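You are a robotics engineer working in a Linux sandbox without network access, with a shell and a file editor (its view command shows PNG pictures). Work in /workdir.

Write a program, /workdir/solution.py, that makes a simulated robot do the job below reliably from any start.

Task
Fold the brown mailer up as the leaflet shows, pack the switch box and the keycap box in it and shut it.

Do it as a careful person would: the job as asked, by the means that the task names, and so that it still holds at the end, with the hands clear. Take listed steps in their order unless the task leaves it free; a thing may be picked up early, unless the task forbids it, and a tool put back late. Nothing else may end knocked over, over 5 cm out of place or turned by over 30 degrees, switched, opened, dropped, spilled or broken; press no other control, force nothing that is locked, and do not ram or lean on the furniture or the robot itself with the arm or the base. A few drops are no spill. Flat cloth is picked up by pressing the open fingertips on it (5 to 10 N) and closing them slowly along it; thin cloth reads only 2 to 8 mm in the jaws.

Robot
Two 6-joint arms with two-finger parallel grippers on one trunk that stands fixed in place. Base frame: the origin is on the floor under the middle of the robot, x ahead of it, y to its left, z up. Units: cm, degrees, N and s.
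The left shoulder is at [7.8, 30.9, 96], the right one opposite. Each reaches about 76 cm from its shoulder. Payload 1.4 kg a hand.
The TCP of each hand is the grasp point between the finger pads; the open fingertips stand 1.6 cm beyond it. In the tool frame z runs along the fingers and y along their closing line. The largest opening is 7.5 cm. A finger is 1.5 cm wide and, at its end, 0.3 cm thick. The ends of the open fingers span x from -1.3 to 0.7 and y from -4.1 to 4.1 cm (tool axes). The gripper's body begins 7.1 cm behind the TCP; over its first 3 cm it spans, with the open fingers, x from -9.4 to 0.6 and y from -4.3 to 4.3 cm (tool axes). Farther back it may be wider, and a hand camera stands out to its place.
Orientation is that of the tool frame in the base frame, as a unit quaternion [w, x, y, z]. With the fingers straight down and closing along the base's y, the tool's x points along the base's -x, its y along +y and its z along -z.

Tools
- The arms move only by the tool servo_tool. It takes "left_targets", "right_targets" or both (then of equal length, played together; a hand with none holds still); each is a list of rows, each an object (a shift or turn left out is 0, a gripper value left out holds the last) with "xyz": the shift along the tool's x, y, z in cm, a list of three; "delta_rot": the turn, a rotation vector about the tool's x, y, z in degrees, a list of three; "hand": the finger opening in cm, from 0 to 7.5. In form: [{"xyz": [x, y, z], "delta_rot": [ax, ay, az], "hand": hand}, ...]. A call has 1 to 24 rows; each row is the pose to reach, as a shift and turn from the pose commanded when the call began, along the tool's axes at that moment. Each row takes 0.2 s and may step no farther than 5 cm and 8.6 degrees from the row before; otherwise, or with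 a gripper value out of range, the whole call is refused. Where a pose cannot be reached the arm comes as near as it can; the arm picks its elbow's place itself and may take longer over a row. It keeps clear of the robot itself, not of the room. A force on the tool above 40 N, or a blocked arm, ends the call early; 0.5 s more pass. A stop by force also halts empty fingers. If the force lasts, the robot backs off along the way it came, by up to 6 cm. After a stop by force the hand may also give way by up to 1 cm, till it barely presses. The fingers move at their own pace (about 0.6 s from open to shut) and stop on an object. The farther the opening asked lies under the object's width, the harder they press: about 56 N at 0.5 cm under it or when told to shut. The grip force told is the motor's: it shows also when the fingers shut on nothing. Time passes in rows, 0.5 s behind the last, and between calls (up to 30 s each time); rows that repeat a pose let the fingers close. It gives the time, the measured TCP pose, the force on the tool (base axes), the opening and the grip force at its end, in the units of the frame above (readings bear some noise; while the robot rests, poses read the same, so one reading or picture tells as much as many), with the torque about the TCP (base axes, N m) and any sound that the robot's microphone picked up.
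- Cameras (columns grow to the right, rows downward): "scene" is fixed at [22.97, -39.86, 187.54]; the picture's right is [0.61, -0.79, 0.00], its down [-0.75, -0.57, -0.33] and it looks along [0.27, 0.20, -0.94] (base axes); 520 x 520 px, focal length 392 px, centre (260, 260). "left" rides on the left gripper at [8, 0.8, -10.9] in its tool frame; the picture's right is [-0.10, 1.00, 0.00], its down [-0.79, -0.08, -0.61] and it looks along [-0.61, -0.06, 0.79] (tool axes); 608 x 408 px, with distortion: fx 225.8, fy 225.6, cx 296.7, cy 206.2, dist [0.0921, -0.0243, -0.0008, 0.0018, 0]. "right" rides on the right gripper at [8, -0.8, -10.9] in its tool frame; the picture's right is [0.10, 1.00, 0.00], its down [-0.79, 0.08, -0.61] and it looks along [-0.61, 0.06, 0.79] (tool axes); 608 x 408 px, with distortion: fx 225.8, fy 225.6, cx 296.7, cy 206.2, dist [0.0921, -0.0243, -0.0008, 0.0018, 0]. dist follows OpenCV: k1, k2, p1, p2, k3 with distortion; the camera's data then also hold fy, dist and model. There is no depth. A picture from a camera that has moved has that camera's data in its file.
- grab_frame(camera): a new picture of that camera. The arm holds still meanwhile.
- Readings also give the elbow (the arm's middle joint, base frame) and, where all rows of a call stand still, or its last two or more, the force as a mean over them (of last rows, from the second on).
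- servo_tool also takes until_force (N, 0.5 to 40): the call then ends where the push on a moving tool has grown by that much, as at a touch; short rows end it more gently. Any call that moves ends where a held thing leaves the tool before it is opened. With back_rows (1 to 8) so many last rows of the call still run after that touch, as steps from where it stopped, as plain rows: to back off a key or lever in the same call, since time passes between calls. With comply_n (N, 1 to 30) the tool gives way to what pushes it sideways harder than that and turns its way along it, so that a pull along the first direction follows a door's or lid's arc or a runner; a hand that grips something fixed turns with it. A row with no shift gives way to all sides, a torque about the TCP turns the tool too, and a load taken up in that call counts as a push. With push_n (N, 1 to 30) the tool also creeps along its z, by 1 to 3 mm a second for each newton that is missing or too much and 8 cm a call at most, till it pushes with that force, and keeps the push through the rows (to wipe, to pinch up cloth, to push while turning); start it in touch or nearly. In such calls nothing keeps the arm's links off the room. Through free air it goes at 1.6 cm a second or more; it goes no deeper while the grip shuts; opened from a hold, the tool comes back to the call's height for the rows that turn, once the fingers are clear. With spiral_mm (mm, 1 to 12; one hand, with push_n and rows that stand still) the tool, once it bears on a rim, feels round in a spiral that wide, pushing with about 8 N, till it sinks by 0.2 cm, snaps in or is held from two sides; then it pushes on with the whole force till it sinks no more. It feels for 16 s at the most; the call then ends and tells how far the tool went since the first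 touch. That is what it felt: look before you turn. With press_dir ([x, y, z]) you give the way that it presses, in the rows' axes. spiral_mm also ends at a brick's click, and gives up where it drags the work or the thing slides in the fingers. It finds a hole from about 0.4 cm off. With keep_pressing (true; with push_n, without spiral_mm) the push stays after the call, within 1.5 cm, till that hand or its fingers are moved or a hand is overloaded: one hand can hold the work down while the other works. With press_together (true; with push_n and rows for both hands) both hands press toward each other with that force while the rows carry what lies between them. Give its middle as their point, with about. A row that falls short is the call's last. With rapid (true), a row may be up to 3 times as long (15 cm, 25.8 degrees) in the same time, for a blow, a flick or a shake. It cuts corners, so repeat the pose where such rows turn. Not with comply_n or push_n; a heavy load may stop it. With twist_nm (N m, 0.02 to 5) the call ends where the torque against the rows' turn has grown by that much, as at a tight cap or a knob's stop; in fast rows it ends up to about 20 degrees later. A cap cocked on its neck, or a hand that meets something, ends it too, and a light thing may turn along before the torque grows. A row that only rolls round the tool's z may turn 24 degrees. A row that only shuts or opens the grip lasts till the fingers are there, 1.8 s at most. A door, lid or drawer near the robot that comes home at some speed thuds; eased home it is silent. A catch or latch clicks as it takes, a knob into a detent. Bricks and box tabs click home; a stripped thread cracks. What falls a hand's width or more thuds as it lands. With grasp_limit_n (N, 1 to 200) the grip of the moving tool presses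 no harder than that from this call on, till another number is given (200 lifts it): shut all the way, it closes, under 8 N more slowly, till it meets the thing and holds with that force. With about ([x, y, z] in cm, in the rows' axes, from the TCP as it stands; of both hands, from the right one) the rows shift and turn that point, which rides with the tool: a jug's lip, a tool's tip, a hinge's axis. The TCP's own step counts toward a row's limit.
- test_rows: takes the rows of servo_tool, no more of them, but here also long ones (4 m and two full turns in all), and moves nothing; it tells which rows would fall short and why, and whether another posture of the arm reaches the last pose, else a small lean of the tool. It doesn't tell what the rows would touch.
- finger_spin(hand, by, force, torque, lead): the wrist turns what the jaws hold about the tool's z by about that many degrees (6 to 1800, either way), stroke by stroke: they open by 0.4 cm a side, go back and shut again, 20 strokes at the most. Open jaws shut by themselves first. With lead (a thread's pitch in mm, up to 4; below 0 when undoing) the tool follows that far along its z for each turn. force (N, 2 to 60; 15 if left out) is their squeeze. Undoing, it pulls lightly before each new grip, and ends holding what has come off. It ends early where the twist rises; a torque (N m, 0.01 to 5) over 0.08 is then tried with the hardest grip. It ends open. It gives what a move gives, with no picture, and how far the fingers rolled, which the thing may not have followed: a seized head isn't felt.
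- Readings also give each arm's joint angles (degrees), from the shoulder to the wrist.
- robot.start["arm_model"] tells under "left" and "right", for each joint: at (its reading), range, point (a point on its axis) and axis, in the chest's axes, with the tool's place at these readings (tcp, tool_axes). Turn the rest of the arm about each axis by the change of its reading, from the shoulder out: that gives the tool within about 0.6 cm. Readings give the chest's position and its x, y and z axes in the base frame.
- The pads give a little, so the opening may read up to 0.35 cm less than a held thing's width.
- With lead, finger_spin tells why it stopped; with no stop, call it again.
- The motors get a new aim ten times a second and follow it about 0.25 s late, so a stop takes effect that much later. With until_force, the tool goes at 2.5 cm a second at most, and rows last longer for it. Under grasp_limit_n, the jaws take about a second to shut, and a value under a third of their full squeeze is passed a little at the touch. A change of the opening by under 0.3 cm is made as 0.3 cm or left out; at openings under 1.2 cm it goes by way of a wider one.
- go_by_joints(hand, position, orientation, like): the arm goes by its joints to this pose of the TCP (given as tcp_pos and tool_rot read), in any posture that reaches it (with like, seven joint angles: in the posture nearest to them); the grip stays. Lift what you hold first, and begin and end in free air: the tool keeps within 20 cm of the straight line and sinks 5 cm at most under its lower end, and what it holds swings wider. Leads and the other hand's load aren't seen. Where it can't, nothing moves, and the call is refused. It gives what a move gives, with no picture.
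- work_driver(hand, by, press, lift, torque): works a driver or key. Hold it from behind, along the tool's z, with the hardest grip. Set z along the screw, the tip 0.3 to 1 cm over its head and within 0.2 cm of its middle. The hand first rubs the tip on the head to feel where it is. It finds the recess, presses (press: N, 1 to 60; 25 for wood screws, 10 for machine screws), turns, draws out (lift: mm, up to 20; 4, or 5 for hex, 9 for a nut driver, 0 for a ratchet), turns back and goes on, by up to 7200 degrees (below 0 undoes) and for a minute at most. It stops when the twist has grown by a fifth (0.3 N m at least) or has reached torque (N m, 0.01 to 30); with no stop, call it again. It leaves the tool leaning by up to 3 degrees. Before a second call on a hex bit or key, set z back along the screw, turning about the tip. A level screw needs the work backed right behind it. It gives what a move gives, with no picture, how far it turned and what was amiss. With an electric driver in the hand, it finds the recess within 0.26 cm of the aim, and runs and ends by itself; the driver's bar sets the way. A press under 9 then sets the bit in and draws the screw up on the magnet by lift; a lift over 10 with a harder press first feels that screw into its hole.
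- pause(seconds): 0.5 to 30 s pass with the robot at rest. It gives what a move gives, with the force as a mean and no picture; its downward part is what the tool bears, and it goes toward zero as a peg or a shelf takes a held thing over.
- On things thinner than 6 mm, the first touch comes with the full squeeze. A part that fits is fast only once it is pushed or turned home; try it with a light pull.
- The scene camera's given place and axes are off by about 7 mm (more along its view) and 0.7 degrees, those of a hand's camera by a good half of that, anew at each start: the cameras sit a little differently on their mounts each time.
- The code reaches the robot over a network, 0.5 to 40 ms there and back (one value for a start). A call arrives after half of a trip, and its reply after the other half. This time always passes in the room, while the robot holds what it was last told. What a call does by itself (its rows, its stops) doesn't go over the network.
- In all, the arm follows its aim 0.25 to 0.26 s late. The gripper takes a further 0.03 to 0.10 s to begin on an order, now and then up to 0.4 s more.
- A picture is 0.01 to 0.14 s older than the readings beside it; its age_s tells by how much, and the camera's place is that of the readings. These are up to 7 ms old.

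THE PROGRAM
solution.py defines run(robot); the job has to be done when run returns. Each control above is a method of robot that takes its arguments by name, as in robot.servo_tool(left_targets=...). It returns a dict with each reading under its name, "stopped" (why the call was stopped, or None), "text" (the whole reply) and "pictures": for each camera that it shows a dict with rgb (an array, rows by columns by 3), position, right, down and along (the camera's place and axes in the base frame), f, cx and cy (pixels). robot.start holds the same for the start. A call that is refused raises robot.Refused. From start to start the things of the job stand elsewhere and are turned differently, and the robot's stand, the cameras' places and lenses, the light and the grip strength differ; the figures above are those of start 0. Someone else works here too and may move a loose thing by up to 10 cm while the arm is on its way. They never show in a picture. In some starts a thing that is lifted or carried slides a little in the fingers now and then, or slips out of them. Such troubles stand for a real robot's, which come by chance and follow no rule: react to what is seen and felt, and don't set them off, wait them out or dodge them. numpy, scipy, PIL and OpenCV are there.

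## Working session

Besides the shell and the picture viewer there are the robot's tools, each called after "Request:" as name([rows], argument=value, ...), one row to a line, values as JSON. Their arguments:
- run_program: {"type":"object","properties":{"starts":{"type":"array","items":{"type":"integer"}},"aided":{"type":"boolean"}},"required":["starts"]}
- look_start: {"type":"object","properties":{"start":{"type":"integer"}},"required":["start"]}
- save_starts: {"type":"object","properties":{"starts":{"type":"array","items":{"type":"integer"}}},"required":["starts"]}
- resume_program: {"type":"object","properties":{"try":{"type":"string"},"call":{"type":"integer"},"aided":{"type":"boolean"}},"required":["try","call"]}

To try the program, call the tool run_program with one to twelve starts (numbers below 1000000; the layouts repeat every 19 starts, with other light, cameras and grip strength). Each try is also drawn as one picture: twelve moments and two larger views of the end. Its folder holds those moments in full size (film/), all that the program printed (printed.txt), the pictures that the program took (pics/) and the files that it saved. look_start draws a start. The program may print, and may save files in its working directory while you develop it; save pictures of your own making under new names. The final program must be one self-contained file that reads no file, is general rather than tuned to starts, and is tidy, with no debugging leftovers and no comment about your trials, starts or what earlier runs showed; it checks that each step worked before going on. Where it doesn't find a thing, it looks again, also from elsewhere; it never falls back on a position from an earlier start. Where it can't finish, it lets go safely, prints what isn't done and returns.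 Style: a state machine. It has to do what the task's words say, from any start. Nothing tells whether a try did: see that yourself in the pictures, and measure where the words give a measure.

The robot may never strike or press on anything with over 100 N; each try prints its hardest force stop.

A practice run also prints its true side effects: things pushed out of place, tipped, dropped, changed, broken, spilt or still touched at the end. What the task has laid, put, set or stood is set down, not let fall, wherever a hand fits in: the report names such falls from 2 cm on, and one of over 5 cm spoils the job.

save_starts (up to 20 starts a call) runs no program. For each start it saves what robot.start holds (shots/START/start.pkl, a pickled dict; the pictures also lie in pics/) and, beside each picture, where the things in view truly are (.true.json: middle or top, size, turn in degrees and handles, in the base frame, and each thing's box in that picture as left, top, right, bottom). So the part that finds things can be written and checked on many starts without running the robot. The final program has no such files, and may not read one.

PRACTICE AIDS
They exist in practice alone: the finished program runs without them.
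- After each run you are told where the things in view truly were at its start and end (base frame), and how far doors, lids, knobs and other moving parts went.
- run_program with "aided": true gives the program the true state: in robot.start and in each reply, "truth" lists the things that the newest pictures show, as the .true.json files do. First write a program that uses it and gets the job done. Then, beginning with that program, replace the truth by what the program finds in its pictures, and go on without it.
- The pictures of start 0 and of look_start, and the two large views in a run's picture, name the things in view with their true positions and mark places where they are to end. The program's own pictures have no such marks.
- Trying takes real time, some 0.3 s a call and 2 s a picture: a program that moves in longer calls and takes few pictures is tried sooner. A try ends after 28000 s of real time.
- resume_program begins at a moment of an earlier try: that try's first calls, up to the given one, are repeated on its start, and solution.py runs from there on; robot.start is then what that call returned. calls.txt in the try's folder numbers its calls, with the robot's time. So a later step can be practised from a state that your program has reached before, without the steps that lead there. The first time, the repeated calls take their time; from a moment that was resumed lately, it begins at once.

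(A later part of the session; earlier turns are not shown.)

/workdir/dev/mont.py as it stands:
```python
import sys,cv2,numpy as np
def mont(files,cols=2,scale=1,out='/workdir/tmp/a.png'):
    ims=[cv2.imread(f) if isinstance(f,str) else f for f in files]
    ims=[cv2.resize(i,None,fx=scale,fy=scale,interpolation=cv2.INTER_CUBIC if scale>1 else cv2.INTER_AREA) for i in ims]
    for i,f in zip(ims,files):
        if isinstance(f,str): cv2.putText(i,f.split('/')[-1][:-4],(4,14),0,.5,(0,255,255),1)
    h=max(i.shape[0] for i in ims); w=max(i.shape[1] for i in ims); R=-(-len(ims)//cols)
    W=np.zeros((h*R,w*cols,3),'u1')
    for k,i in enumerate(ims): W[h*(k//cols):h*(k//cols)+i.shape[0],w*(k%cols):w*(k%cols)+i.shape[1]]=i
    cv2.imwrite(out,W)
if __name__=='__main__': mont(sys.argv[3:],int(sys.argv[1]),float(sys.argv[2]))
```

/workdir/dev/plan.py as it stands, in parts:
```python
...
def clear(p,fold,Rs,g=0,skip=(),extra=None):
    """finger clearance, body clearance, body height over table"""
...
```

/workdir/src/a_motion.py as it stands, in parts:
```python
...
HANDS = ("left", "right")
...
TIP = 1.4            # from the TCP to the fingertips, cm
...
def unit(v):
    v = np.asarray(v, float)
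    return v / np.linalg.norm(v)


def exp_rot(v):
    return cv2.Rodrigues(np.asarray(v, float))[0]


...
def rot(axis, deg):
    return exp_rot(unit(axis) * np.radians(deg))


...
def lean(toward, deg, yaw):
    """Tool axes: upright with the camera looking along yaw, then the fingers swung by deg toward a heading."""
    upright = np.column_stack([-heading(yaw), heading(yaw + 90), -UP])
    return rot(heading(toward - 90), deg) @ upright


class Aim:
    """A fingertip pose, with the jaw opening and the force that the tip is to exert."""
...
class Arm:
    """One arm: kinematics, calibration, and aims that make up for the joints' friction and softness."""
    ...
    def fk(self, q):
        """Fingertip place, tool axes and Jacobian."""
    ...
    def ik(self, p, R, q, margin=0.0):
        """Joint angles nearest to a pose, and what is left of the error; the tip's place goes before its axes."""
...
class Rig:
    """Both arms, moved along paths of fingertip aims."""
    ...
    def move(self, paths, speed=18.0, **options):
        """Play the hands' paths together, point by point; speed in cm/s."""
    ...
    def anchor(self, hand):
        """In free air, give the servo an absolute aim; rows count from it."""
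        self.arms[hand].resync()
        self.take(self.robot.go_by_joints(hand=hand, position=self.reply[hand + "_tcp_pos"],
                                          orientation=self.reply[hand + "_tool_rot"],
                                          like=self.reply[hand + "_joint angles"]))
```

```bash
cd /workdir && dev/lg 4
```

```text
#### runs/058_start14
== survey call 0 t0 M36.1,0.4,13
== calibrate call 3 t1 M36.1,0.4,13| calib 14 q1.00 pose 34.8,0.4,13.2 sway 0.3,0.5 mm 0.1,0.4 deg| 0.3,0.1,0.5,2.4,0.3,-2.7 mount -1.6,-1.9,1.5 -0.3,-0.1,0.3,3.8,0.9,0.8 mount 2.6,-0.1,-3.7| box 30 swi d-1.0,0.2,-1.0| box 30 key d-1.2,-0.2,-0.8
== clear_table call 30 t41 M36.1,0.4,13| box 32 swi d-1.2,0.2,-1.0| box 35 swi d-1.3,0.3,0.2
== place call 53 t66 M36.1,0.4,13| look 58 lr q0.97 d-1.5,-0.1,0.3!| call 59 ["left hand out of reach, approached as far as the arm can: row 4 (row 4: the arm would meet the robot's body; short by 1.6 cm and 0.0 degrees)"]
FAIL 59 Blocked left hand out of reach, approached as far as the arm can: row 4 (row 4: the arm would meet the robot's body; short by 1.6 cm and 0.0 degrees) ['place:1035', 'move:205', 'send:221'] M36.1,0.4,13|
#### runs/058_start15
== survey call 0 t0 M45.6,4.4,86
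== calibrate call 3 t2 M45.6,4.4,86| calib 14 q0.95 pose 46.3,4.4,86.4 sway 0.4,2.8 mm 0.2,1.8 deg| -0.4,0.0,-0.4,-0.8,-0.1,2.0 mount 0.3,-1.7,2.4 0.4,2.5,-5.0,4.3,3.5,2.7 mount 2.4,0.1,1.4| box 30 swi d0.8,0.6,0.0| box 30 key d1.0,-0.0,-0.2
== clear_table call 30 t41 M45.6,4.4,86| box 32 key d1.5,-0.0,1.0| box 35 key d1.2,-0.1,1.0
== place call 47 t66 M45.6,4.4,86| look 52 lr q0.86 d0.5,-0.1,0.1| look 62 lr q0.11 d-5.0,-1.4,-29.1!
== place call 62 t83 M48.8,2.7,65| look 67 lr q0.96 d0.4,-0.1,-0.3| look 77 lr q0.12 d-4.8,-0.2,-28.9!
== place call 77 t99 M50.5,1.0,50| look 82 lr q0.97 d0.4,-0.2,0.1| look 90 lr q0.97 d0.9,0.2,0.2!
== lift_front call 90 t114 M44.7,-0.8,5
END 91 M44.7,-0.8,5 swi 41.8,37.8,74.8 key 32.7,-20.4,74.8|
#### runs/058_start18
== survey call 0 t0 M46.7,-5.1,25
== calibrate call 3 t3 M46.7,-5.1,25| calib 14 q0.99 pose 46.4,-5.2,24.3 sway 0.2,0.4 mm 0.1,0.3 deg| 0.4,-0.0,0.1,0.2,1.7,1.6 mount -0.1,-2.3,-1.3 -0.2,0.1,-0.2,1.9,1.3,3.6 mount 2.7,1.9,-1.9| box 30 swi d0.3,0.1,2.2| box 30 key d-0.3,-0.2,0.2
== clear_table call 30 t42 M46.7,-5.1,25| box 32 swi d0.0,0.1,-0.2| box 35 swi d-0.1,0.2,-0.2| box 51 key d-0.2,-0.1,-1.0| box 54 key d-0.5,-0.1,1.5
== place call 65 t84 M46.7,-5.1,25| look 70 lr q0.96 d-0.4,-0.3,-0.7| look 80 lr q0.97 d-0.3,-0.1,-0.3
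== lift_front call 80 t99 M45.9,-0.8,0
END 81 M45.9,-0.8,0 swi 43.2,31.8,74.8 key 44.7,-31.6,74.8|
#### runs/058_start9
== survey call 0 t0 M46.7,17.8,-75
== calibrate call 3 t2 M46.7,17.8,-75| calib 14 q0.99 pose 46.5,18.1,-74.3 sway 0.3,0.6 mm 0.1,0.4 deg| -0.9,-0.0,0.4,0.7,-0.8,-1.7 mount -0.3,-0.9,1.2 1.6,0.0,-0.1,-1.8,1.9,-3.8 mount -1.3,-0.6,0.7| box 30 swi d-0.3,0.7,0.5| box 30 key d0.4,0.3,2.2
== clear_table call 30 t41 M46.7,17.8,-75| box 32 key d0.3,0.4,1.0| box 35 key d0.2,0.1,1.0
== place call 47 t67 M46.7,17.8,-75| look 52 lr q0.96 d-0.1,0.3,0.6| look 59 lr q0.20 d1.6,-4.1,23.4!
== place call 59 t82 M43.8,9.7,-48| look 64 lr q0.96 d-0.2,0.3,1.1| look 72 lr q0.40 d0.8,0.2,5.0!
== lift_front call 72 t95 M43.1,7.4,-20
END 73 M43.1,7.4,-20 swi 40.2,36.6,74.8 key 33.5,-16.9,74.8|
```

```bash
cd /workdir && sed -n '53,62p' runs/058_start15/trace.txt; sed -n '53,59p' runs/058_start9/trace.txt;  sed -n '71,80p' runs/058_start18/trace.txt; python3 dev/mont.py 4 0.62 $(ls runs/058_start15/pics/*.png | grep -v 000_ | sed -n '1,16p')
```

```text
53 place:1035   l(6.4,14.7,1.2) e(0.1,0.1,-0.1) g0.00 r(-6.2,14.9,1.7) e(0.1,0.3,0.4) g0.00 M45.6,4.4,86
54 place:1036   r(-6.7,14.3,0.6) e(-0.4,-0.3,-0.7) g0.00 M45.6,4.4,86
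55 place:1036   r(-6.1,14.8,3.2) e(0.2,0.2,1.9) g0.00 M45.6,4.4,86
56 place:1036   r(-6.5,14.2,0.5) e(-0.2,-0.4,-0.8) g0.00 M45.6,4.4,86
57 place:1037   l(6.5,14.8,0.3) e(0.2,0.2,0.2) g0.00 r(-6.5,14.3,0.5) e(-0.2,-0.4,0.4) g0.00 M45.6,4.4,86
58 place:1038   l(6.3,14.8,0.4) e(0.7,0.9,0.3) g0.00 r(-6.2,14.1,0.6) e(-0.6,0.2,0.5) g0.00 M45.6,4.4,86
59 place:1042   l(3.5,14.2,0.6) e(-2.3,0.3,0.5) g0.00 r(-4.0,13.5,0.5) e(1.9,-0.4,0.4) g0.00 M48.5,2.5,66
60 place:1043   l(6.6,14.7,12.0) e(-0.3,-0.2,0.0) g0.00 r(-6.8,14.7,12.1) e(0.0,-0.3,0.1) g0.00 M48.8,2.7,65
61 look:838 grab  M48.8,2.7,65
62 look:838 grab  M48.8,2.7,65
53 place:1035   l(-6.4,14.6,1.3) e(0.0,-0.0,-0.0) g0.00 r(6.3,14.7,1.3) e(-0.1,0.0,0.0) g0.00 M46.7,17.8,-75
54 place:1037   l(-6.4,14.3,0.2) e(-0.1,-0.4,0.1) g0.00 r(6.6,14.9,0.4) e(0.2,0.2,0.3) g0.00 M46.7,17.8,-75
55 place:1038   l(-6.2,14.1,0.3) e(-0.5,0.2,0.2) g0.00 r(6.5,14.9,0.4) e(0.8,1.0,0.3) g0.00 M46.7,17.8,-75
56 place:1042   l(-4.6,14.2,0.6) e(1.3,0.4,0.5) g0.00 r(4.7,12.9,0.4) e(-1.1,-0.9,0.3) g0.00 M43.9,10.0,-49
57 place:1043   l(-6.9,14.8,12.1) e(-0.0,-0.1,0.1) g0.00 r(6.7,14.8,12.1) e(-0.2,-0.1,0.1) g0.00 M43.8,9.7,-48
58 look:838 grab  M43.8,9.7,-48
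59 look:838 grab  M43.8,9.7,-48
71 place:1035   l(-6.6,14.7,1.0) e(-0.1,0.1,-0.3) g0.00 r(6.3,14.4,0.6) e(-0.3,-0.1,-0.7) g0.00 M46.7,-5.1,25
72 place:1036   l(-6.7,14.9,1.0) e(-0.1,0.3,-0.3) g0.00 r(6.4,14.7,0.8) e(-0.1,0.2,-0.5) g0.00 M46.7,-5.1,25
73 place:1036   l(-6.5,14.7,1.4) e(0.1,0.1,0.1) g0.00 r(6.6,14.4,1.2) e(0.1,-0.1,-0.1) g0.00 M46.7,-5.1,25
74 place:1036   r(6.5,14.5,1.4) e(-0.1,-0.1,0.1) g0.00 M46.7,-5.1,25
75 place:1037   l(-6.5,14.6,0.3) e(0.0,0.0,0.2) g0.00 r(6.3,14.4,0.3) e(-0.3,-0.1,0.2) g0.00 M46.7,-5.1,25
76 place:1038   l(-6.3,14.6,0.4) e(-0.4,0.7,0.3) g0.00 r(6.2,14.2,0.5) e(0.3,0.3,0.4) g0.00 M46.7,-5.1,25
77 place:1042   l(-5.5,12.5,0.5) e(0.3,-1.2,0.4) g0.00 r(6.9,13.9,0.5) e(1.1,0.2,0.4) g0.00 M46.0,-1.2,1
78 place:1043   l(-6.9,14.4,12.0) e(-0.1,-0.3,0.0) g0.00 r(7.0,14.5,12.2) e(0.2,-0.2,0.2) g0.00 M45.9,-0.8,0
79 look:838 grab  M45.9,-0.8,0
80 look:838 grab  M45.9,-0.8,0
```

View /workdir/tmp/a.png

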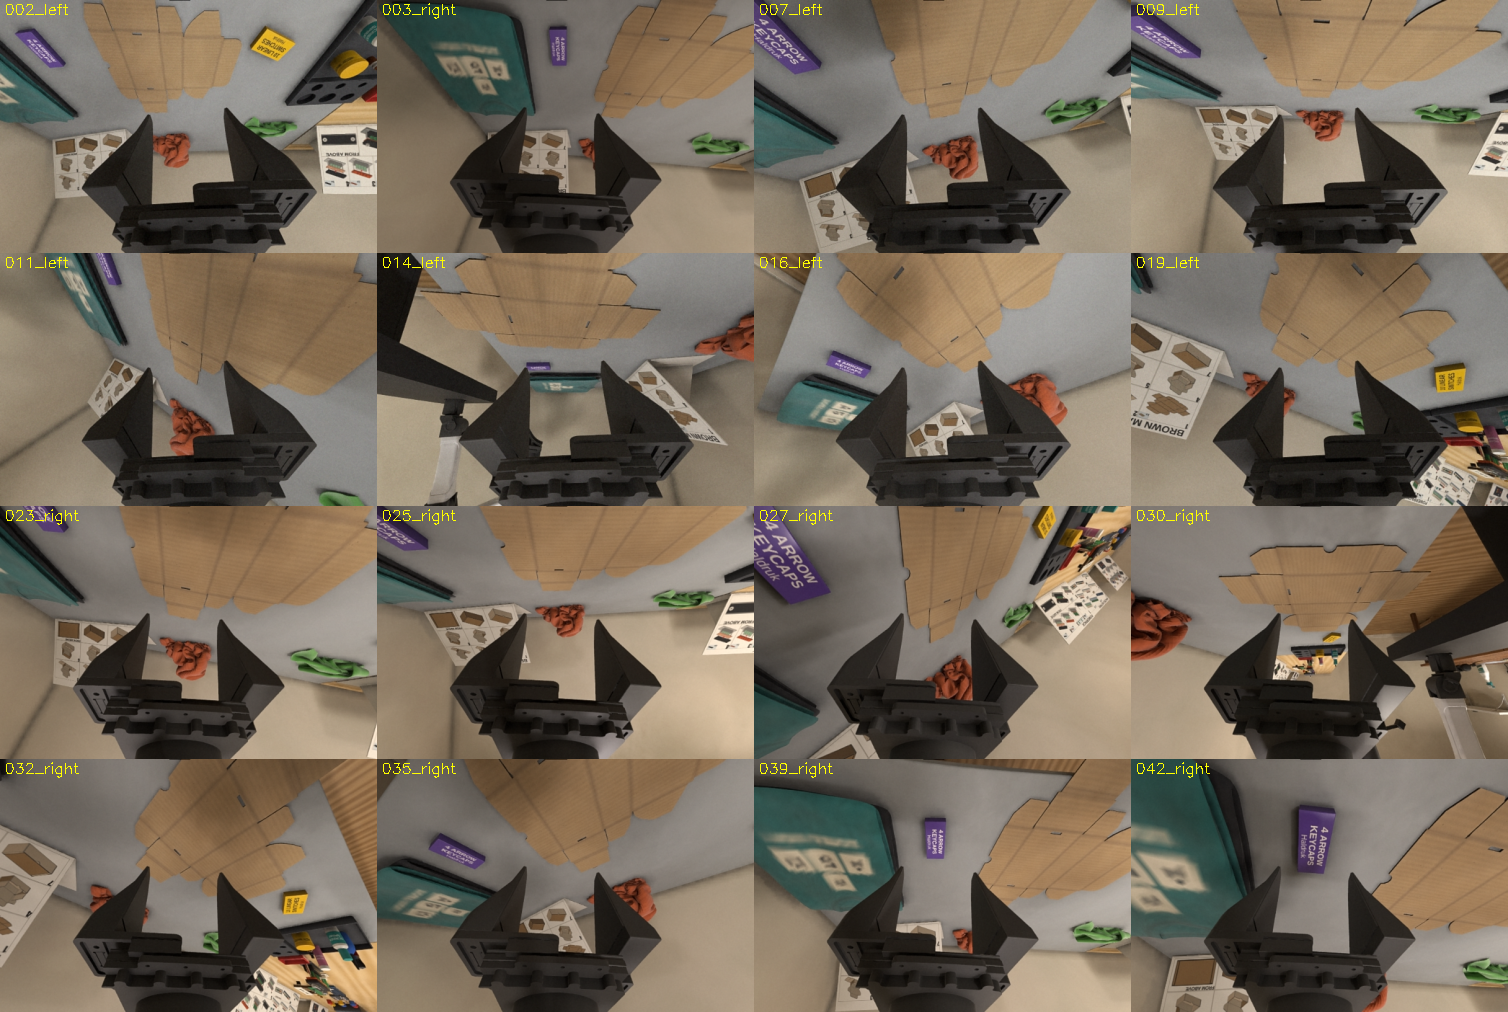

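```bash
cd /workdir && cat src/a_motion.py > solution.py && cat >> solution.py <<'E'

import pickle
def run(robot):
    g=Rig(robot); rng=np.random.default_rng(1); D=[]
    for h in HANDS: g.anchor(h)
    cur={}
    def cmd(a,aim):
        q=a.ik(aim.p,aim.R,a.q_goal,np.radians(5))[0]; a.goal,a.q_goal=aim,q; cur.setdefault(a.name,[]).append(q)
        p,R,_=a.fk(q); return p-TIP*R[:,2],R
    Arm.command=cmd
    def mv(A,speed,kind):
        cur.clear()
        P={h:Aim(m@A.p,m@A.R@m,0) for h,m in (('left',np.eye(3)),('right',np.diag([1.,-1,1])))}
        try: g.move(P,speed)
        except Blocked as e: print(e); [g.anchor(h) for h in HANDS]; return
        D.append({h:(np.array(cur[h]),g.arms[h].q.copy(),kind,speed,g.arms[h].force) for h in HANDS})
    mv(Aim((35,22,96),lean(0,10,0)),18,'big')
    for k in range(22):
        A=Aim((rng.uniform(40,62),rng.uniform(17,26),rng.uniform(85,92)),rot((1,0,0),-rng.uniform(-5,45))@lean(0,rng.uniform(0,45),0))
        mv(A,18,'big')
        for j in range(3):
            d=unit(rng.normal(size=3))*rng.uniform(.5,3); A=Aim(A.p+d,exp_rot(rng.normal(size=3)*.02*(j==1))@A.R); mv(A,(8,3,18)[j],'small')
    pickle.dump(D,open('fr.pk','wb'))
E
```

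```text
(no output)
```

Request:
run_program(starts=[15,3,28])

```text
start 15: the program ran to its end; ended at 99 s after 91 calls; force stops 0; side effects: none; picture: runs/059_start15/film.png
truly, at the start (base frame, cm): brown mailer middle [45.6, 4.4, 74.1], turned -4.0 degrees; switch box middle [41.8, 37.8, 74.8], turned -115.0 degrees; brown mailer inside top [45.6, 4.8, 74.3], turned -4.0 degrees; keycap box middle [40.2, -19.6, 74.8], turned 4.0 degrees; brown mailer left back ear middle [35.4, 13.0, 74.1], turned to 0.0 degrees (shut 90.0, open 0.0); brown mailer left lid wing middle [36.9, 21.0, 74.1], turned to 0.0 degrees (shut 90.0, open 0.0); brown mailer left inner wall middle [27.5, 5.6, 74.1], turned to -0.0 degrees (shut 90.0, open 0.0); brown mailer left wall top middle [30.6, 5.4, 74.1], turned to -0.0 degrees (shut 90.0, open 0.0); brown mailer left outer wall middle [33.9, 5.2, 74.1], turned to -0.0 degrees (shut 90.0, open 0.0); brown mailer back wall middle [46.1, 12.5, 74.1], turned to -0.0 degrees (shut 90.0, open 0.0); brown mailer lid middle [46.6, 20.4, 74.1], turned to -0.0 degrees (shut 90.0, open 0.0); brown mailer left front ear middle [34.4, -2.7, 74.1], turned to -0.0 degrees (shut 90.0, open 0.0); brown mailer tuck flap middle [47.1, 27.9, 74.1], turned to -0.0 degrees (shut 90.0, open 0.0); folded teal t-shirt middle [51.4, -42.6, 76.9], turned -89.0 degrees; folded black t-shirt middle [53.1, -42.1, 74.9], turned -91.0 degrees; brown mailer front wall middle [45.1, -3.6, 74.1], turned to 0.0 degrees (shut 90.0, open 0.0)
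truly, at the end (base frame, cm): brown mailer middle [45.6, 4.4, 74.1], turned -4.0 degrees; switch box middle [41.8, 37.8, 74.8], turned -115.0 degrees; brown mailer inside top [45.6, 4.8, 74.3], turned -4.0 degrees; keycap box middle [40.2, -19.6, 74.8], turned 4.0 degrees; brown mailer right lid wing middle [56.4, 19.7, 74.1], turned to 0.0 degrees (shut 90.0, open 0.0); brown mailer right back ear middle [56.8, 11.6, 74.1], turned to 0.0 degrees (shut 90.0, open 0.0); brown mailer right front ear middle [55.8, -4.1, 74.1], turned to -0.0 degrees (shut 90.0, open 0.0); brown mailer lid middle [46.6, 20.4, 74.1], turned to -0.0 degrees (shut 90.0, open 0.0); brown mailer right wall top middle [60.6, 3.5, 74.1], turned to -0.0 degrees (shut 90.0, open 0.0); brown mailer right outer wall middle [57.3, 3.7, 74.1], turned to -0.0 degrees (shut 90.0, open 0.0); brown mailer right inner wall middle [63.7, 3.3, 74.1], turned to -0.0 degrees (shut 90.0, open 0.0); brown mailer back wall middle [46.1, 12.5, 74.1], turned to -0.0 degrees (shut 90.0, open 0.0); brown mailer tuck flap middle [47.1, 27.9, 74.1], turned to -0.0 degrees (shut 90.0, open 0.0); brown mailer front wall middle [45.1, -3.6, 74.1], turned to 0.0 degrees (shut 90.0, open 0.0); brown mailer left lid wing middle [36.9, 21.0, 74.1], turned to 0.0 degrees (shut 90.0, open 0.0); folded teal t-shirt middle [51.4, -42.6, 76.9], turned -89.0 degrees
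truly, parts that move: brown mailer left back ear turns from 90 (shut) to 0 (open) degrees: 0 at the start, 0 to 0 on the way, 0 at the end; brown mailer left lid wing turns from 90 (shut) to 0 (open) degrees: 0 at the start, 0 to 0 on the way, 0 at the end; brown mailer left inner wall turns from 90 (shut) to 0 (open) degrees: -0 at the start, -0 to -0 on the way, -0 at the end; brown mailer left wall top turns from 90 (shut) to 0 (open) degrees: -0 at the start, -0 to -0 on the way, -0 at the end; brown mailer left outer wall turns from 90 (shut) to 0 (open) degrees: -0 at the start, -0 to -0 on the way, -0 at the end; brown mailer back wall turns from 90 (shut) to 0 (open) degrees: -0 at the start, -0 to -0 on the way, -0 at the end; brown mailer lid turns from 90 (shut) to 0 (open) degrees: -0 at the start, -0 to -0 on the way, -0 at the end; brown mailer left front ear turns from 90 (shut) to 0 (open) degrees: -0 at the start, -0 to -0 on the way, -0 at the end

start 3: the program ran to its end; ended at 99 s after 91 calls; force stops 0; side effects: none; picture: runs/059_start3/film.png
truly, at the start (base frame, cm): brown mailer middle [41.4, -9.5, 74.1], turned -67.0 degrees; switch box middle [32.0, 27.0, 74.8], turned 64.0 degrees; brown mailer inside top [41.8, -9.3, 74.3], turned -67.0 degrees; keycap box middle [36.8, -28.8, 74.8], turned 11.0 degrees; brown mailer right front ear middle [38.3, -22.4, 74.1], turned to -0.0 degrees (shut 90.0, open 0.0); brown mailer front wall middle [34.0, -12.6, 74.1], turned to 0.0 degrees (shut 90.0, open 0.0); brown mailer left inner wall middle [34.4, 7.3, 74.1], turned to -0.0 degrees (shut 90.0, open 0.0); brown mailer left wall top middle [35.6, 4.4, 74.1], turned to -0.0 degrees (shut 90.0, open 0.0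); brown mailer left front ear middle [29.9, -2.6, 74.1], turned to -0.0 degrees (shut 90.0, open 0.0); brown mailer left outer wall middle [36.8, 1.4, 74.1], turned to -0.0 degrees (shut 90.0, open 0.0); brown mailer right outer wall middle [46.0, -20.3, 74.1], turned to -0.0 degrees (shut 90.0, open 0.0); brown mailer right wall top middle [47.2, -23.3, 74.1], turned to -0.0 degrees (shut 90.0, open 0.0); brown mailer right inner wall middle [48.4, -26.2, 74.1], turned to -0.0 degrees (shut 90.0, open 0.0); brown mailer left back ear middle [44.5, 3.5, 74.1], turned to 0.0 degrees (shut 90.0, open 0.0); brown mailer right back ear middle [52.9, -16.3, 74.1], turned to 0.0 degrees (shut 90.0, open 0.0); brown mailer back wall middle [48.8, -6.3, 74.1], turned to -0.0 degrees (shut 90.0, open 0.0)
truly, at the end (base frame, cm): brown mailer middle [41.4, -9.5, 74.1], turned -67.0 degrees; switch box middle [32.0, 27.0, 74.8], turned 64.0 degrees; brown mailer inside top [41.8, -9.3, 74.3], turned -67.0 degrees; keycap box middle [36.8, -28.8, 74.8], turned 11.0 degrees; brown mailer right lid wing middle [59.9, -12.3, 74.1], turned to 0.0 degrees (shut 90.0, open 0.0); brown mailer right back ear middle [52.9, -16.3, 74.1], turned to 0.0 degrees (shut 90.0, open 0.0); brown mailer left lid wing middle [52.3, 5.8, 74.1], turned to 0.0 degrees (shut 90.0, open 0.0); brown mailer right wall top middle [47.2, -23.3, 74.1], turned to -0.0 degrees (shut 90.0, open 0.0); brown mailer right inner wall middle [48.4, -26.2, 74.1], turned to -0.0 degrees (shut 90.0, open 0.0); brown mailer right outer wall middle [46.0, -20.3, 74.1], turned to -0.0 degrees (shut 90.0, open 0.0); brown mailer lid middle [56.1, -3.3, 74.1], turned to -0.0 degrees (shut 90.0, open 0.0); brown mailer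 back wall middle [48.8, -6.3, 74.1], turned to -0.0 degrees (shut 90.0, open 0.0); brown mailer tuck flap middle [63.0, -0.4, 74.1], turned to -0.0 degrees (shut 90.0, open 0.0); brown mailer left back ear middle [44.5, 3.5, 74.1], turned to 0.0 degrees (shut 90.0, open 0.0); brown mailer right front ear middle [38.3, -22.4, 74.1], turned to -0.0 degrees (shut 90.0, open 0.0); brown mailer left inner wall middle [34.4, 7.3, 74.1], turned to -0.0 degrees (shut 90.0, open 0.0)
truly, parts that move: brown mailer right front ear turns from 90 (shut) to 0 (open) degrees: -0 at the start, -0 to -0 on the way, -0 at the end; brown mailer front wall turns from 90 (shut) to 0 (open) degrees: 0 at the start, 0 to 0 on the way, 0 at the end; brown mailer left inner wall turns from 90 (shut) to 0 (open) degrees: -0 at the start, -0 to -0 on the way, -0 at the end; brown mailer left wall top turns from 90 (shut) to 0 (open) degrees: -0 at the start, -0 to -0 on the way, -0 at the end; brown mailer left front ear turns from 90 (shut) to 0 (open) degrees: -0 at the start, -0 to -0 on the way, -0 at the end; brown mailer left outer wall turns from 90 (shut) to 0 (open) degrees: -0 at the start, -0 to -0 on the way, -0 at the end; brown mailer right outer wall turns from 90 (shut) to 0 (open) degrees: -0 at the start, -0 to -0 on the way, -0 at the end; brown mailer right wall top turns from 90 (shut) to 0 (open) degrees: -0 at the start, -0 to -0 on the way, -0 at the end

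start 28: the program ran to its end; ended at 99 s after 91 calls; force stops 0; side effects: none; picture: runs/059_start28/film.png
truly, at the start (base frame, cm): brown mailer middle [46.7, 17.8, 74.1], turned -165.0 degrees; switch box middle [40.2, 36.6, 74.8], turned -78.0 degrees; brown mailer inside top [46.8, 17.4, 74.3], turned -165.0 degrees; keycap box middle [40.3, -12.5, 74.8], turned -126.0 degrees; brown mailer right front ear middle [34.3, 22.7, 74.1], turned to -0.0 degrees (shut 90.0, open 0.0); brown mailer right wall top middle [32.3, 14.0, 74.1], turned to -0.0 degrees (shut 90.0, open 0.0); brown mailer right outer wall middle [35.4, 14.8, 74.1], turned to -0.0 degrees (shut 90.0, open 0.0); brown mailer right inner wall middle [29.2, 13.2, 74.1], turned to -0.0 degrees (shut 90.0, open 0.0); brown mailer front wall middle [44.7, 25.6, 74.1], turned to 0.0 degrees (shut 90.0, open 0.0); folded teal t-shirt middle [51.4, -37.6, 76.9], turned -89.0 degrees; folded black t-shirt middle [53.1, -37.1, 74.9], turned -91.0 degrees; brown mailer right back ear middle [38.4, 7.4, 74.1], turned to 0.0 degrees (shut 90.0, open 0.0); brown mailer back wall middle [48.8, 10.0, 74.1], turned to -0.0 degrees (shut 90.0, open 0.0); brown mailer left front ear middle [55.1, 28.2, 74.1], turned to -0.0 degrees (shut 90.0, open 0.0); brown mailer right lid wing middle [41.4, -0.1, 74.1], turned to 0.0 degrees (shut 90.0, open 0.0); brown mailer left outer wall middle [58.1, 20.8, 74.1], turned to -0.0 degrees (shut 90.0, open 0.0)
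truly, at the end (base frame, cm): brown mailer middle [46.7, 17.8, 74.1], turned -165.0 degrees; switch box middle [40.2, 36.6, 74.8], turned -78.0 degrees; brown mailer inside top [46.8, 17.4, 74.3], turned -165.0 degrees; keycap box middle [40.3, -12.5, 74.8], turned -126.0 degrees; brown mailer left wall top middle [61.2, 21.7, 74.1], turned to -0.0 degrees (shut 90.0, open 0.0); brown mailer left outer wall middle [58.1, 20.8, 74.1], turned to -0.0 degrees (shut 90.0, open 0.0); brown mailer left inner wall middle [64.3, 22.5, 74.1], turned to -0.0 degrees (shut 90.0, open 0.0); brown mailer left back ear middle [59.2, 12.9, 74.1], turned to 0.0 degrees (shut 90.0, open 0.0); brown mailer left front ear middle [55.1, 28.2, 74.1], turned to -0.0 degrees (shut 90.0, open 0.0); brown mailer left lid wing middle [60.3, 4.9, 74.1], turned to 0.0 degrees (shut 90.0, open 0.0); brown mailer back wall middle [48.8, 10.0, 74.1], turned to -0.0 degrees (shut 90.0, open 0.0); brown mailer tuck flap middle [52.8, -4.8, 74.1], turned to -0.0 degrees (shut 90.0, open 0.0); brown mailer front wall middle [44.7, 25.6, 74.1], turned to 0.0 degrees (shut 90.0, open 0.0); brown mailer lid middle [50.8, 2.4, 74.1], turned to -0.0 degrees (shut 90.0, open 0.0); folded teal t-shirt middle [51.4, -37.6, 76.9], turned -89.0 degrees; folded black t-shirt middle [53.1, -37.1, 74.9], turned -91.0 degrees
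truly, parts that move: brown mailer right front ear turns from 90 (shut) to 0 (open) degrees: -0 at the start, -0 to -0 on the way, -0 at the end; brown mailer right wall top turns from 90 (shut) to 0 (open) degrees: -0 at the start, -0 to -0 on the way, -0 at the end; brown mailer right outer wall turns from 90 (shut) to 0 (open) degrees: -0 at the start, -0 to -0 on the way, -0 at the end; brown mailer right inner wall turns from 90 (shut) to 0 (open) degrees: -0 at the start, -0 to -0 on the way, -0 at the end; brown mailer front wall turns from 90 (shut) to 0 (open) degrees: 0 at the start, 0 to 0 on the way, 0 at the end; brown mailer right back ear turns from 90 (shut) to 0 (open) degrees: 0 at the start, 0 to 0 on the way, 0 at the end; brown mailer back wall turns from 90 (shut) to 0 (open) degrees: -0 at the start, -0 to -0 on the way, -0 at the end; brown mailer left front ear turns from 90 (shut) to 0 (open) degrees: -0 at the start, -0 to -0 on the way, -0 at the end
```

```bash
cd /workdir && wc -l src/*.py dev/spy.py && cat src/a_motion.py
```

```text
  252 src/a_motion.py
  130 src/b_model.py
  315 src/c_vision.py
  103 src/d_hand.py
  662 src/e_job.py
  100 dev/spy.py
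 1562 total
import numpy as np
import cv2

HANDS = ("left", "right")
UP = np.array([0.0, 0.0, 1.0])
TIP = 1.4            # from the TCP to the fingertips, cm


# ---------------------------------------------------------------- geometry

def vec(*a):
    return np.array(a, float)


def unit(v):
    v = np.asarray(v, float)
    return v / np.linalg.norm(v)


def exp_rot(v):
    return cv2.Rodrigues(np.asarray(v, float))[0]


def log_rot(R):
    w = 0.5 * vec(R[2, 1] - R[1, 2], R[0, 2] - R[2, 0], R[1, 0] - R[0, 1])
    s, c = np.linalg.norm(w), 0.5 * (np.trace(R) - 1)
    if s < 1e-5:
        return w if c > 0 else cv2.Rodrigues(R)[0].ravel()
    return w * np.arctan2(s, c) / s


def rot(axis, deg):
    return exp_rot(unit(axis) * np.radians(deg))


def square(R):
    u, _, vt = np.linalg.svd(R)
    return u @ vt


def quat_matrix(q):
    w, x, y, z = unit(q)
    return np.array([[1 - 2 * (y * y + z * z), 2 * (x * y - w * z), 2 * (x * z + w * y)],
                     [2 * (x * y + w * z), 1 - 2 * (x * x + z * z), 2 * (y * z - w * x)],
                     [2 * (x * z - w * y), 2 * (y * z + w * x), 1 - 2 * (x * x + y * y)]])


def heading(deg):
    return vec(np.cos(np.radians(deg)), np.sin(np.radians(deg)), 0)


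def wrap(deg):
    return (deg + 180) % 360 - 180


def lean(toward, deg, yaw):
    """Tool axes: upright with the camera looking along yaw, then the fingers swung by deg toward a heading."""
    upright = np.column_stack([-heading(yaw), heading(yaw + 90), -UP])
    return rot(heading(toward - 90), deg) @ upright


class Aim:
    """A fingertip pose, with the jaw opening and the force that the tip is to exert."""

    def __init__(self, p, R, grip=None, force=(0, 0, 0)):
        self.p, self.R, self.grip, self.force = np.array(p, float), R, grip, np.array(force, float)

    def toward(self, other, s):
        R = self.R @ exp_rot(s * log_rot(self.R.T @ other.R))
        return Aim(self.p + s * (other.p - self.p), R, other.grip, self.force + s * (other.force - self.force))

    def shifted(self, d, grip=None, force=(0, 0, 0)):
        return Aim(self.p + d, self.R, grip, force)


# ---------------------------------------------------------------- arms

class Blocked(Exception):
    """A move ended early."""


class Arm:
    """One arm: kinematics, calibration, and aims that make up for the joints' friction and softness."""

    PLAY = np.radians([0.26, 0.12, 0.55, 0.45, 0.42, 0.38])     # lag of a moving joint behind its aim
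    SAG = np.radians([0, 0.27, -0.1, 0, 0, 0])
    STIFFNESS = vec(80, 80, 80, 10, 10, 10) * 100               # N cm / rad
    JOINTS = [0, 1, 3, 4, 5, 6]

    def __init__(self, name, start):
        model, k = start["arm_model"][name], self.JOINTS
        chest = np.array(start["chest position"], float)
        self.name = name
        self.home = np.radians(model["at"])[k]
        self.limits = np.radians(model["range"])[k]
        self.points = np.array(model["point"])[k] + chest
        self.axes = np.array([unit(a) for a in np.array(model["axis"])[k]])
        self.R0 = square(np.array(model["tool_axes"]).T)
        self.p0 = np.array(model["tcp"]) + chest + TIP * self.R0[:, 2]
        self.offset = np.zeros(6)        # true joint angles less the read ones
        self.read(start)
        self.resync()

    def fk(self, q):
        """Fingertip place, tool axes and Jacobian."""
        R, t, points, axes = np.eye(3), np.zeros(3), np.empty((6, 3)), np.empty((6, 3))
        for i in range(6):
            points[i], axes[i] = R @ self.points[i] + t, R @ self.axes[i]
            r = exp_rot(self.axes[i] * (q[i] - self.home[i]))
            t, R = t + R @ (self.points[i] - r @ self.points[i]), R @ r
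        p = R @ self.p0 + t
        return p, R @ self.R0, np.vstack([np.cross(axes, p - points).T, axes.T])

    def ik(self, p, R, q, margin=0.0):
        """Joint angles nearest to a pose, and what is left of the error; the tip's place goes before its axes."""
        weight = vec(1, 1, 1, 6, 6, 6)
        low, high = self.limits[:, 0] + margin, self.limits[:, 1] - margin
        low[2] += 3 * margin
        for _ in range(40):
            here, axes, J = self.fk(q)
            e, J = weight * np.r_[p - here, log_rot(R @ axes.T)], weight[:, None] * J
            step = np.linalg.solve(J.T @ J + 0.3 * np.eye(6), J.T @ e)
            free = ~((q <= low) & (step < 0) | (q >= high) & (step > 0))
            if not free.all():
                J = J * free
                step = np.linalg.solve(J.T @ J + 0.3 * np.eye(6), J.T @ e)
            q = np.clip(q + step * min(1.0, 0.4 / (np.abs(step).max() + 1e-12)), low, high)
            if np.abs(step).max() < 1e-4:
                break
        return q, np.linalg.norm(e)

    def read(self, reply):
        n = self.name
        R = quat_matrix(reply[n + "_tool_rot"])
        self.reading = (np.array(reply[n + "_tcp_pos"], float), R)
        self.q = self.ik(self.reading[0] + TIP * R[:, 2], R, np.radians(reply[n + "_joint angles"])[self.JOINTS], -0.05)[0]
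        self.gap = reply[n + "_finger_gap"]
        self.force = np.array(reply[n + "_ft_force"], float)

    def pose(self):
        """Where the fingertips truly are."""
        return Aim(*self.fk(self.q + self.offset)[:2])

    def resync(self):
        self.sent = self.reading
        self.goal, self.q_goal = self.pose(), self.q.copy()
        self.lead, self.nudge, self.effort = np.zeros(6), np.zeros(6), np.zeros(6)

    def command(self, aim):
        """The TCP pose to send so that the fingertips get to aim."""
        q = self.ik(aim.p, aim.R, self.q_goal + self.offset, np.radians(5))[0] - self.offset
        step = q - self.q_goal
        self.lead = np.clip(self.lead + 6 * step / np.radians(0.5), -1, 1)
        self.nudge *= np.exp(-np.abs(step) / np.radians(2))
        self.goal, self.q_goal = aim, q
        _, R, J = self.fk(q)
        shoulder = vec(0, 1, 0, 0, 0, 0) * np.radians(abs(J[2, 1] - np.cross(J[3:, 1], 13 * R[:, 2])[2]))
        q = q + self.lead * (self.PLAY + 0.019 * shoulder) + self.SAG - 0.01 * shoulder
        q = q + self.nudge + self.effort + J[:3].T @ aim.force / self.STIFFNESS
        p, R, _ = self.fk(np.clip(q, self.limits[:, 0] + 0.03, self.limits[:, 1] - 0.03))
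        return p - TIP * R[:, 2], R

    def miss(self):
        return self.fk(self.q_goal + self.offset)[0] - self.pose().p

    def correct(self):
        """Lean each joint's aim toward what is left of its error."""
        e = self.q_goal - self.q
        off = np.abs(e) > np.radians(0.1)
        self.nudge = np.clip(self.nudge + 0.8 * e * (off & (self.lead * np.sign(e) > 0.7)), -0.05, 0.05)
        self.lead = np.where(off, np.sign(e), self.lead)

    def strain(self, most):
        """Push harder toward the aim, by no more than so many newtons."""
        levers = np.maximum(np.linalg.norm(self.fk(self.q_goal)[2][:3], axis=0), 6)
        effort = self.effort + 0.9 * (self.q_goal - self.q)
        self.effort = np.clip(effort, -most * levers / self.STIFFNESS, most * levers / self.STIFFNESS)


class Rig:
    """Both arms, moved along paths of fingertip aims."""

    def __init__(self, robot):
        self.robot, self.reply, self.heard = robot, robot.start, ""
        self.arms = {h: Arm(h, robot.start) for h in HANDS}

    def take(self, reply):
        self.reply = reply
        self.heard += " ".join(line for line in reply["text"].split("\n") if "click" in line or "thud" in line)
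        for arm in self.arms.values():
            arm.read(reply)

    def move(self, paths, speed=18.0, **options):
        """Play the hands' paths together, point by point; speed in cm/s."""
        paths = {h: p if isinstance(p, list) else [p] for h, p in paths.items()}
        rows = {h: [] for h in paths}
        for k in range(max(map(len, paths.values()))):
            legs = {h: (self.arms[h].goal, p[min(k, len(p) - 1)]) for h, p in paths.items()}
            count = max(max(np.linalg.norm(b.p - a.p) / (0.2 * speed), np.linalg.norm(log_rot(a.R.T @ b.R)) / 0.11,
                            np.linalg.norm(b.force - a.force) / 2.0, 1) for a, b in legs.values())
            count = int(np.ceil(count - 1e-6))
            for i in range(1, count + 1):
                for h, (a, b) in legs.items():
                    rows[h].append((*self.arms[h].command(a.toward(b, i / count)), b.grip))
        self.send(rows, options)

    def send(self, rows, options):
        rows = self.subdivide(rows)
        for first in range(0, len(next(iter(rows.values()))), 24):
            targets = {}
            for h, line in rows.items():
                p0, R0 = self.arms[h].sent
                targets[h + "_targets"] = [
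                    {"xyz": (R0.T @ (p - p0)).tolist(), "delta_rot": np.degrees(log_rot(R0.T @ R)).tolist(),
                     **({} if grip is None else {"hand": float(grip)})} for p, R, grip in line[first:first + 24]]
                self.arms[h].sent = line[first:first + 24][-1][:2]
            self.take(self.robot.servo_tool(**targets, **options))
            if self.reply["stopped"] or "out of reach" in self.reply["text"]:
                for h in rows:
                    self.arms[h].resync()
                raise Blocked(self.reply["stopped"] or
                              next(line for line in self.reply["text"].split("\n") if "out of reach" in line))

    def subdivide(self, rows):
        """Split the rows that step farther than the servo allows."""
        last = {h: Aim(*self.arms[h].sent) for h in rows}
        out = {h: [] for h in rows}
        for step in zip(*rows.values()):
            aims = {h: Aim(*row) for h, row in zip(rows, step)}
            count = int(1 + max(max(np.linalg.norm(a.p - last[h].p) / 4.7, np.linalg.norm(log_rot(last[h].R.T @ a.R)) / 0.14)
                                for h, a in aims.items()))
            for h, a in aims.items():
                out[h] += [(b.p, b.R, b.grip) for b in (last[h].toward(a, (i + 1) / count) for i in range(count))]
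            last = aims
        return out

    def settle(self, hands, within=0.15, tries=3):
        """Bring the hands onto their aims by what the readings tell."""
        for _ in range(tries):
            off = [self.arms[h] for h in hands if np.linalg.norm(self.arms[h].miss()) > within]
            if not off:
                break
            for arm in off:
                arm.correct()
            self.move({arm.name: arm.goal for arm in off})

    def anchor(self, hand):
        """In free air, give the servo an absolute aim; rows count from it."""
        self.arms[hand].resync()
        self.take(self.robot.go_by_joints(hand=hand, position=self.reply[hand + "_tcp_pos"],
                                          orientation=self.reply[hand + "_tool_rot"],
                                          like=self.reply[hand + "_joint angles"]))
```

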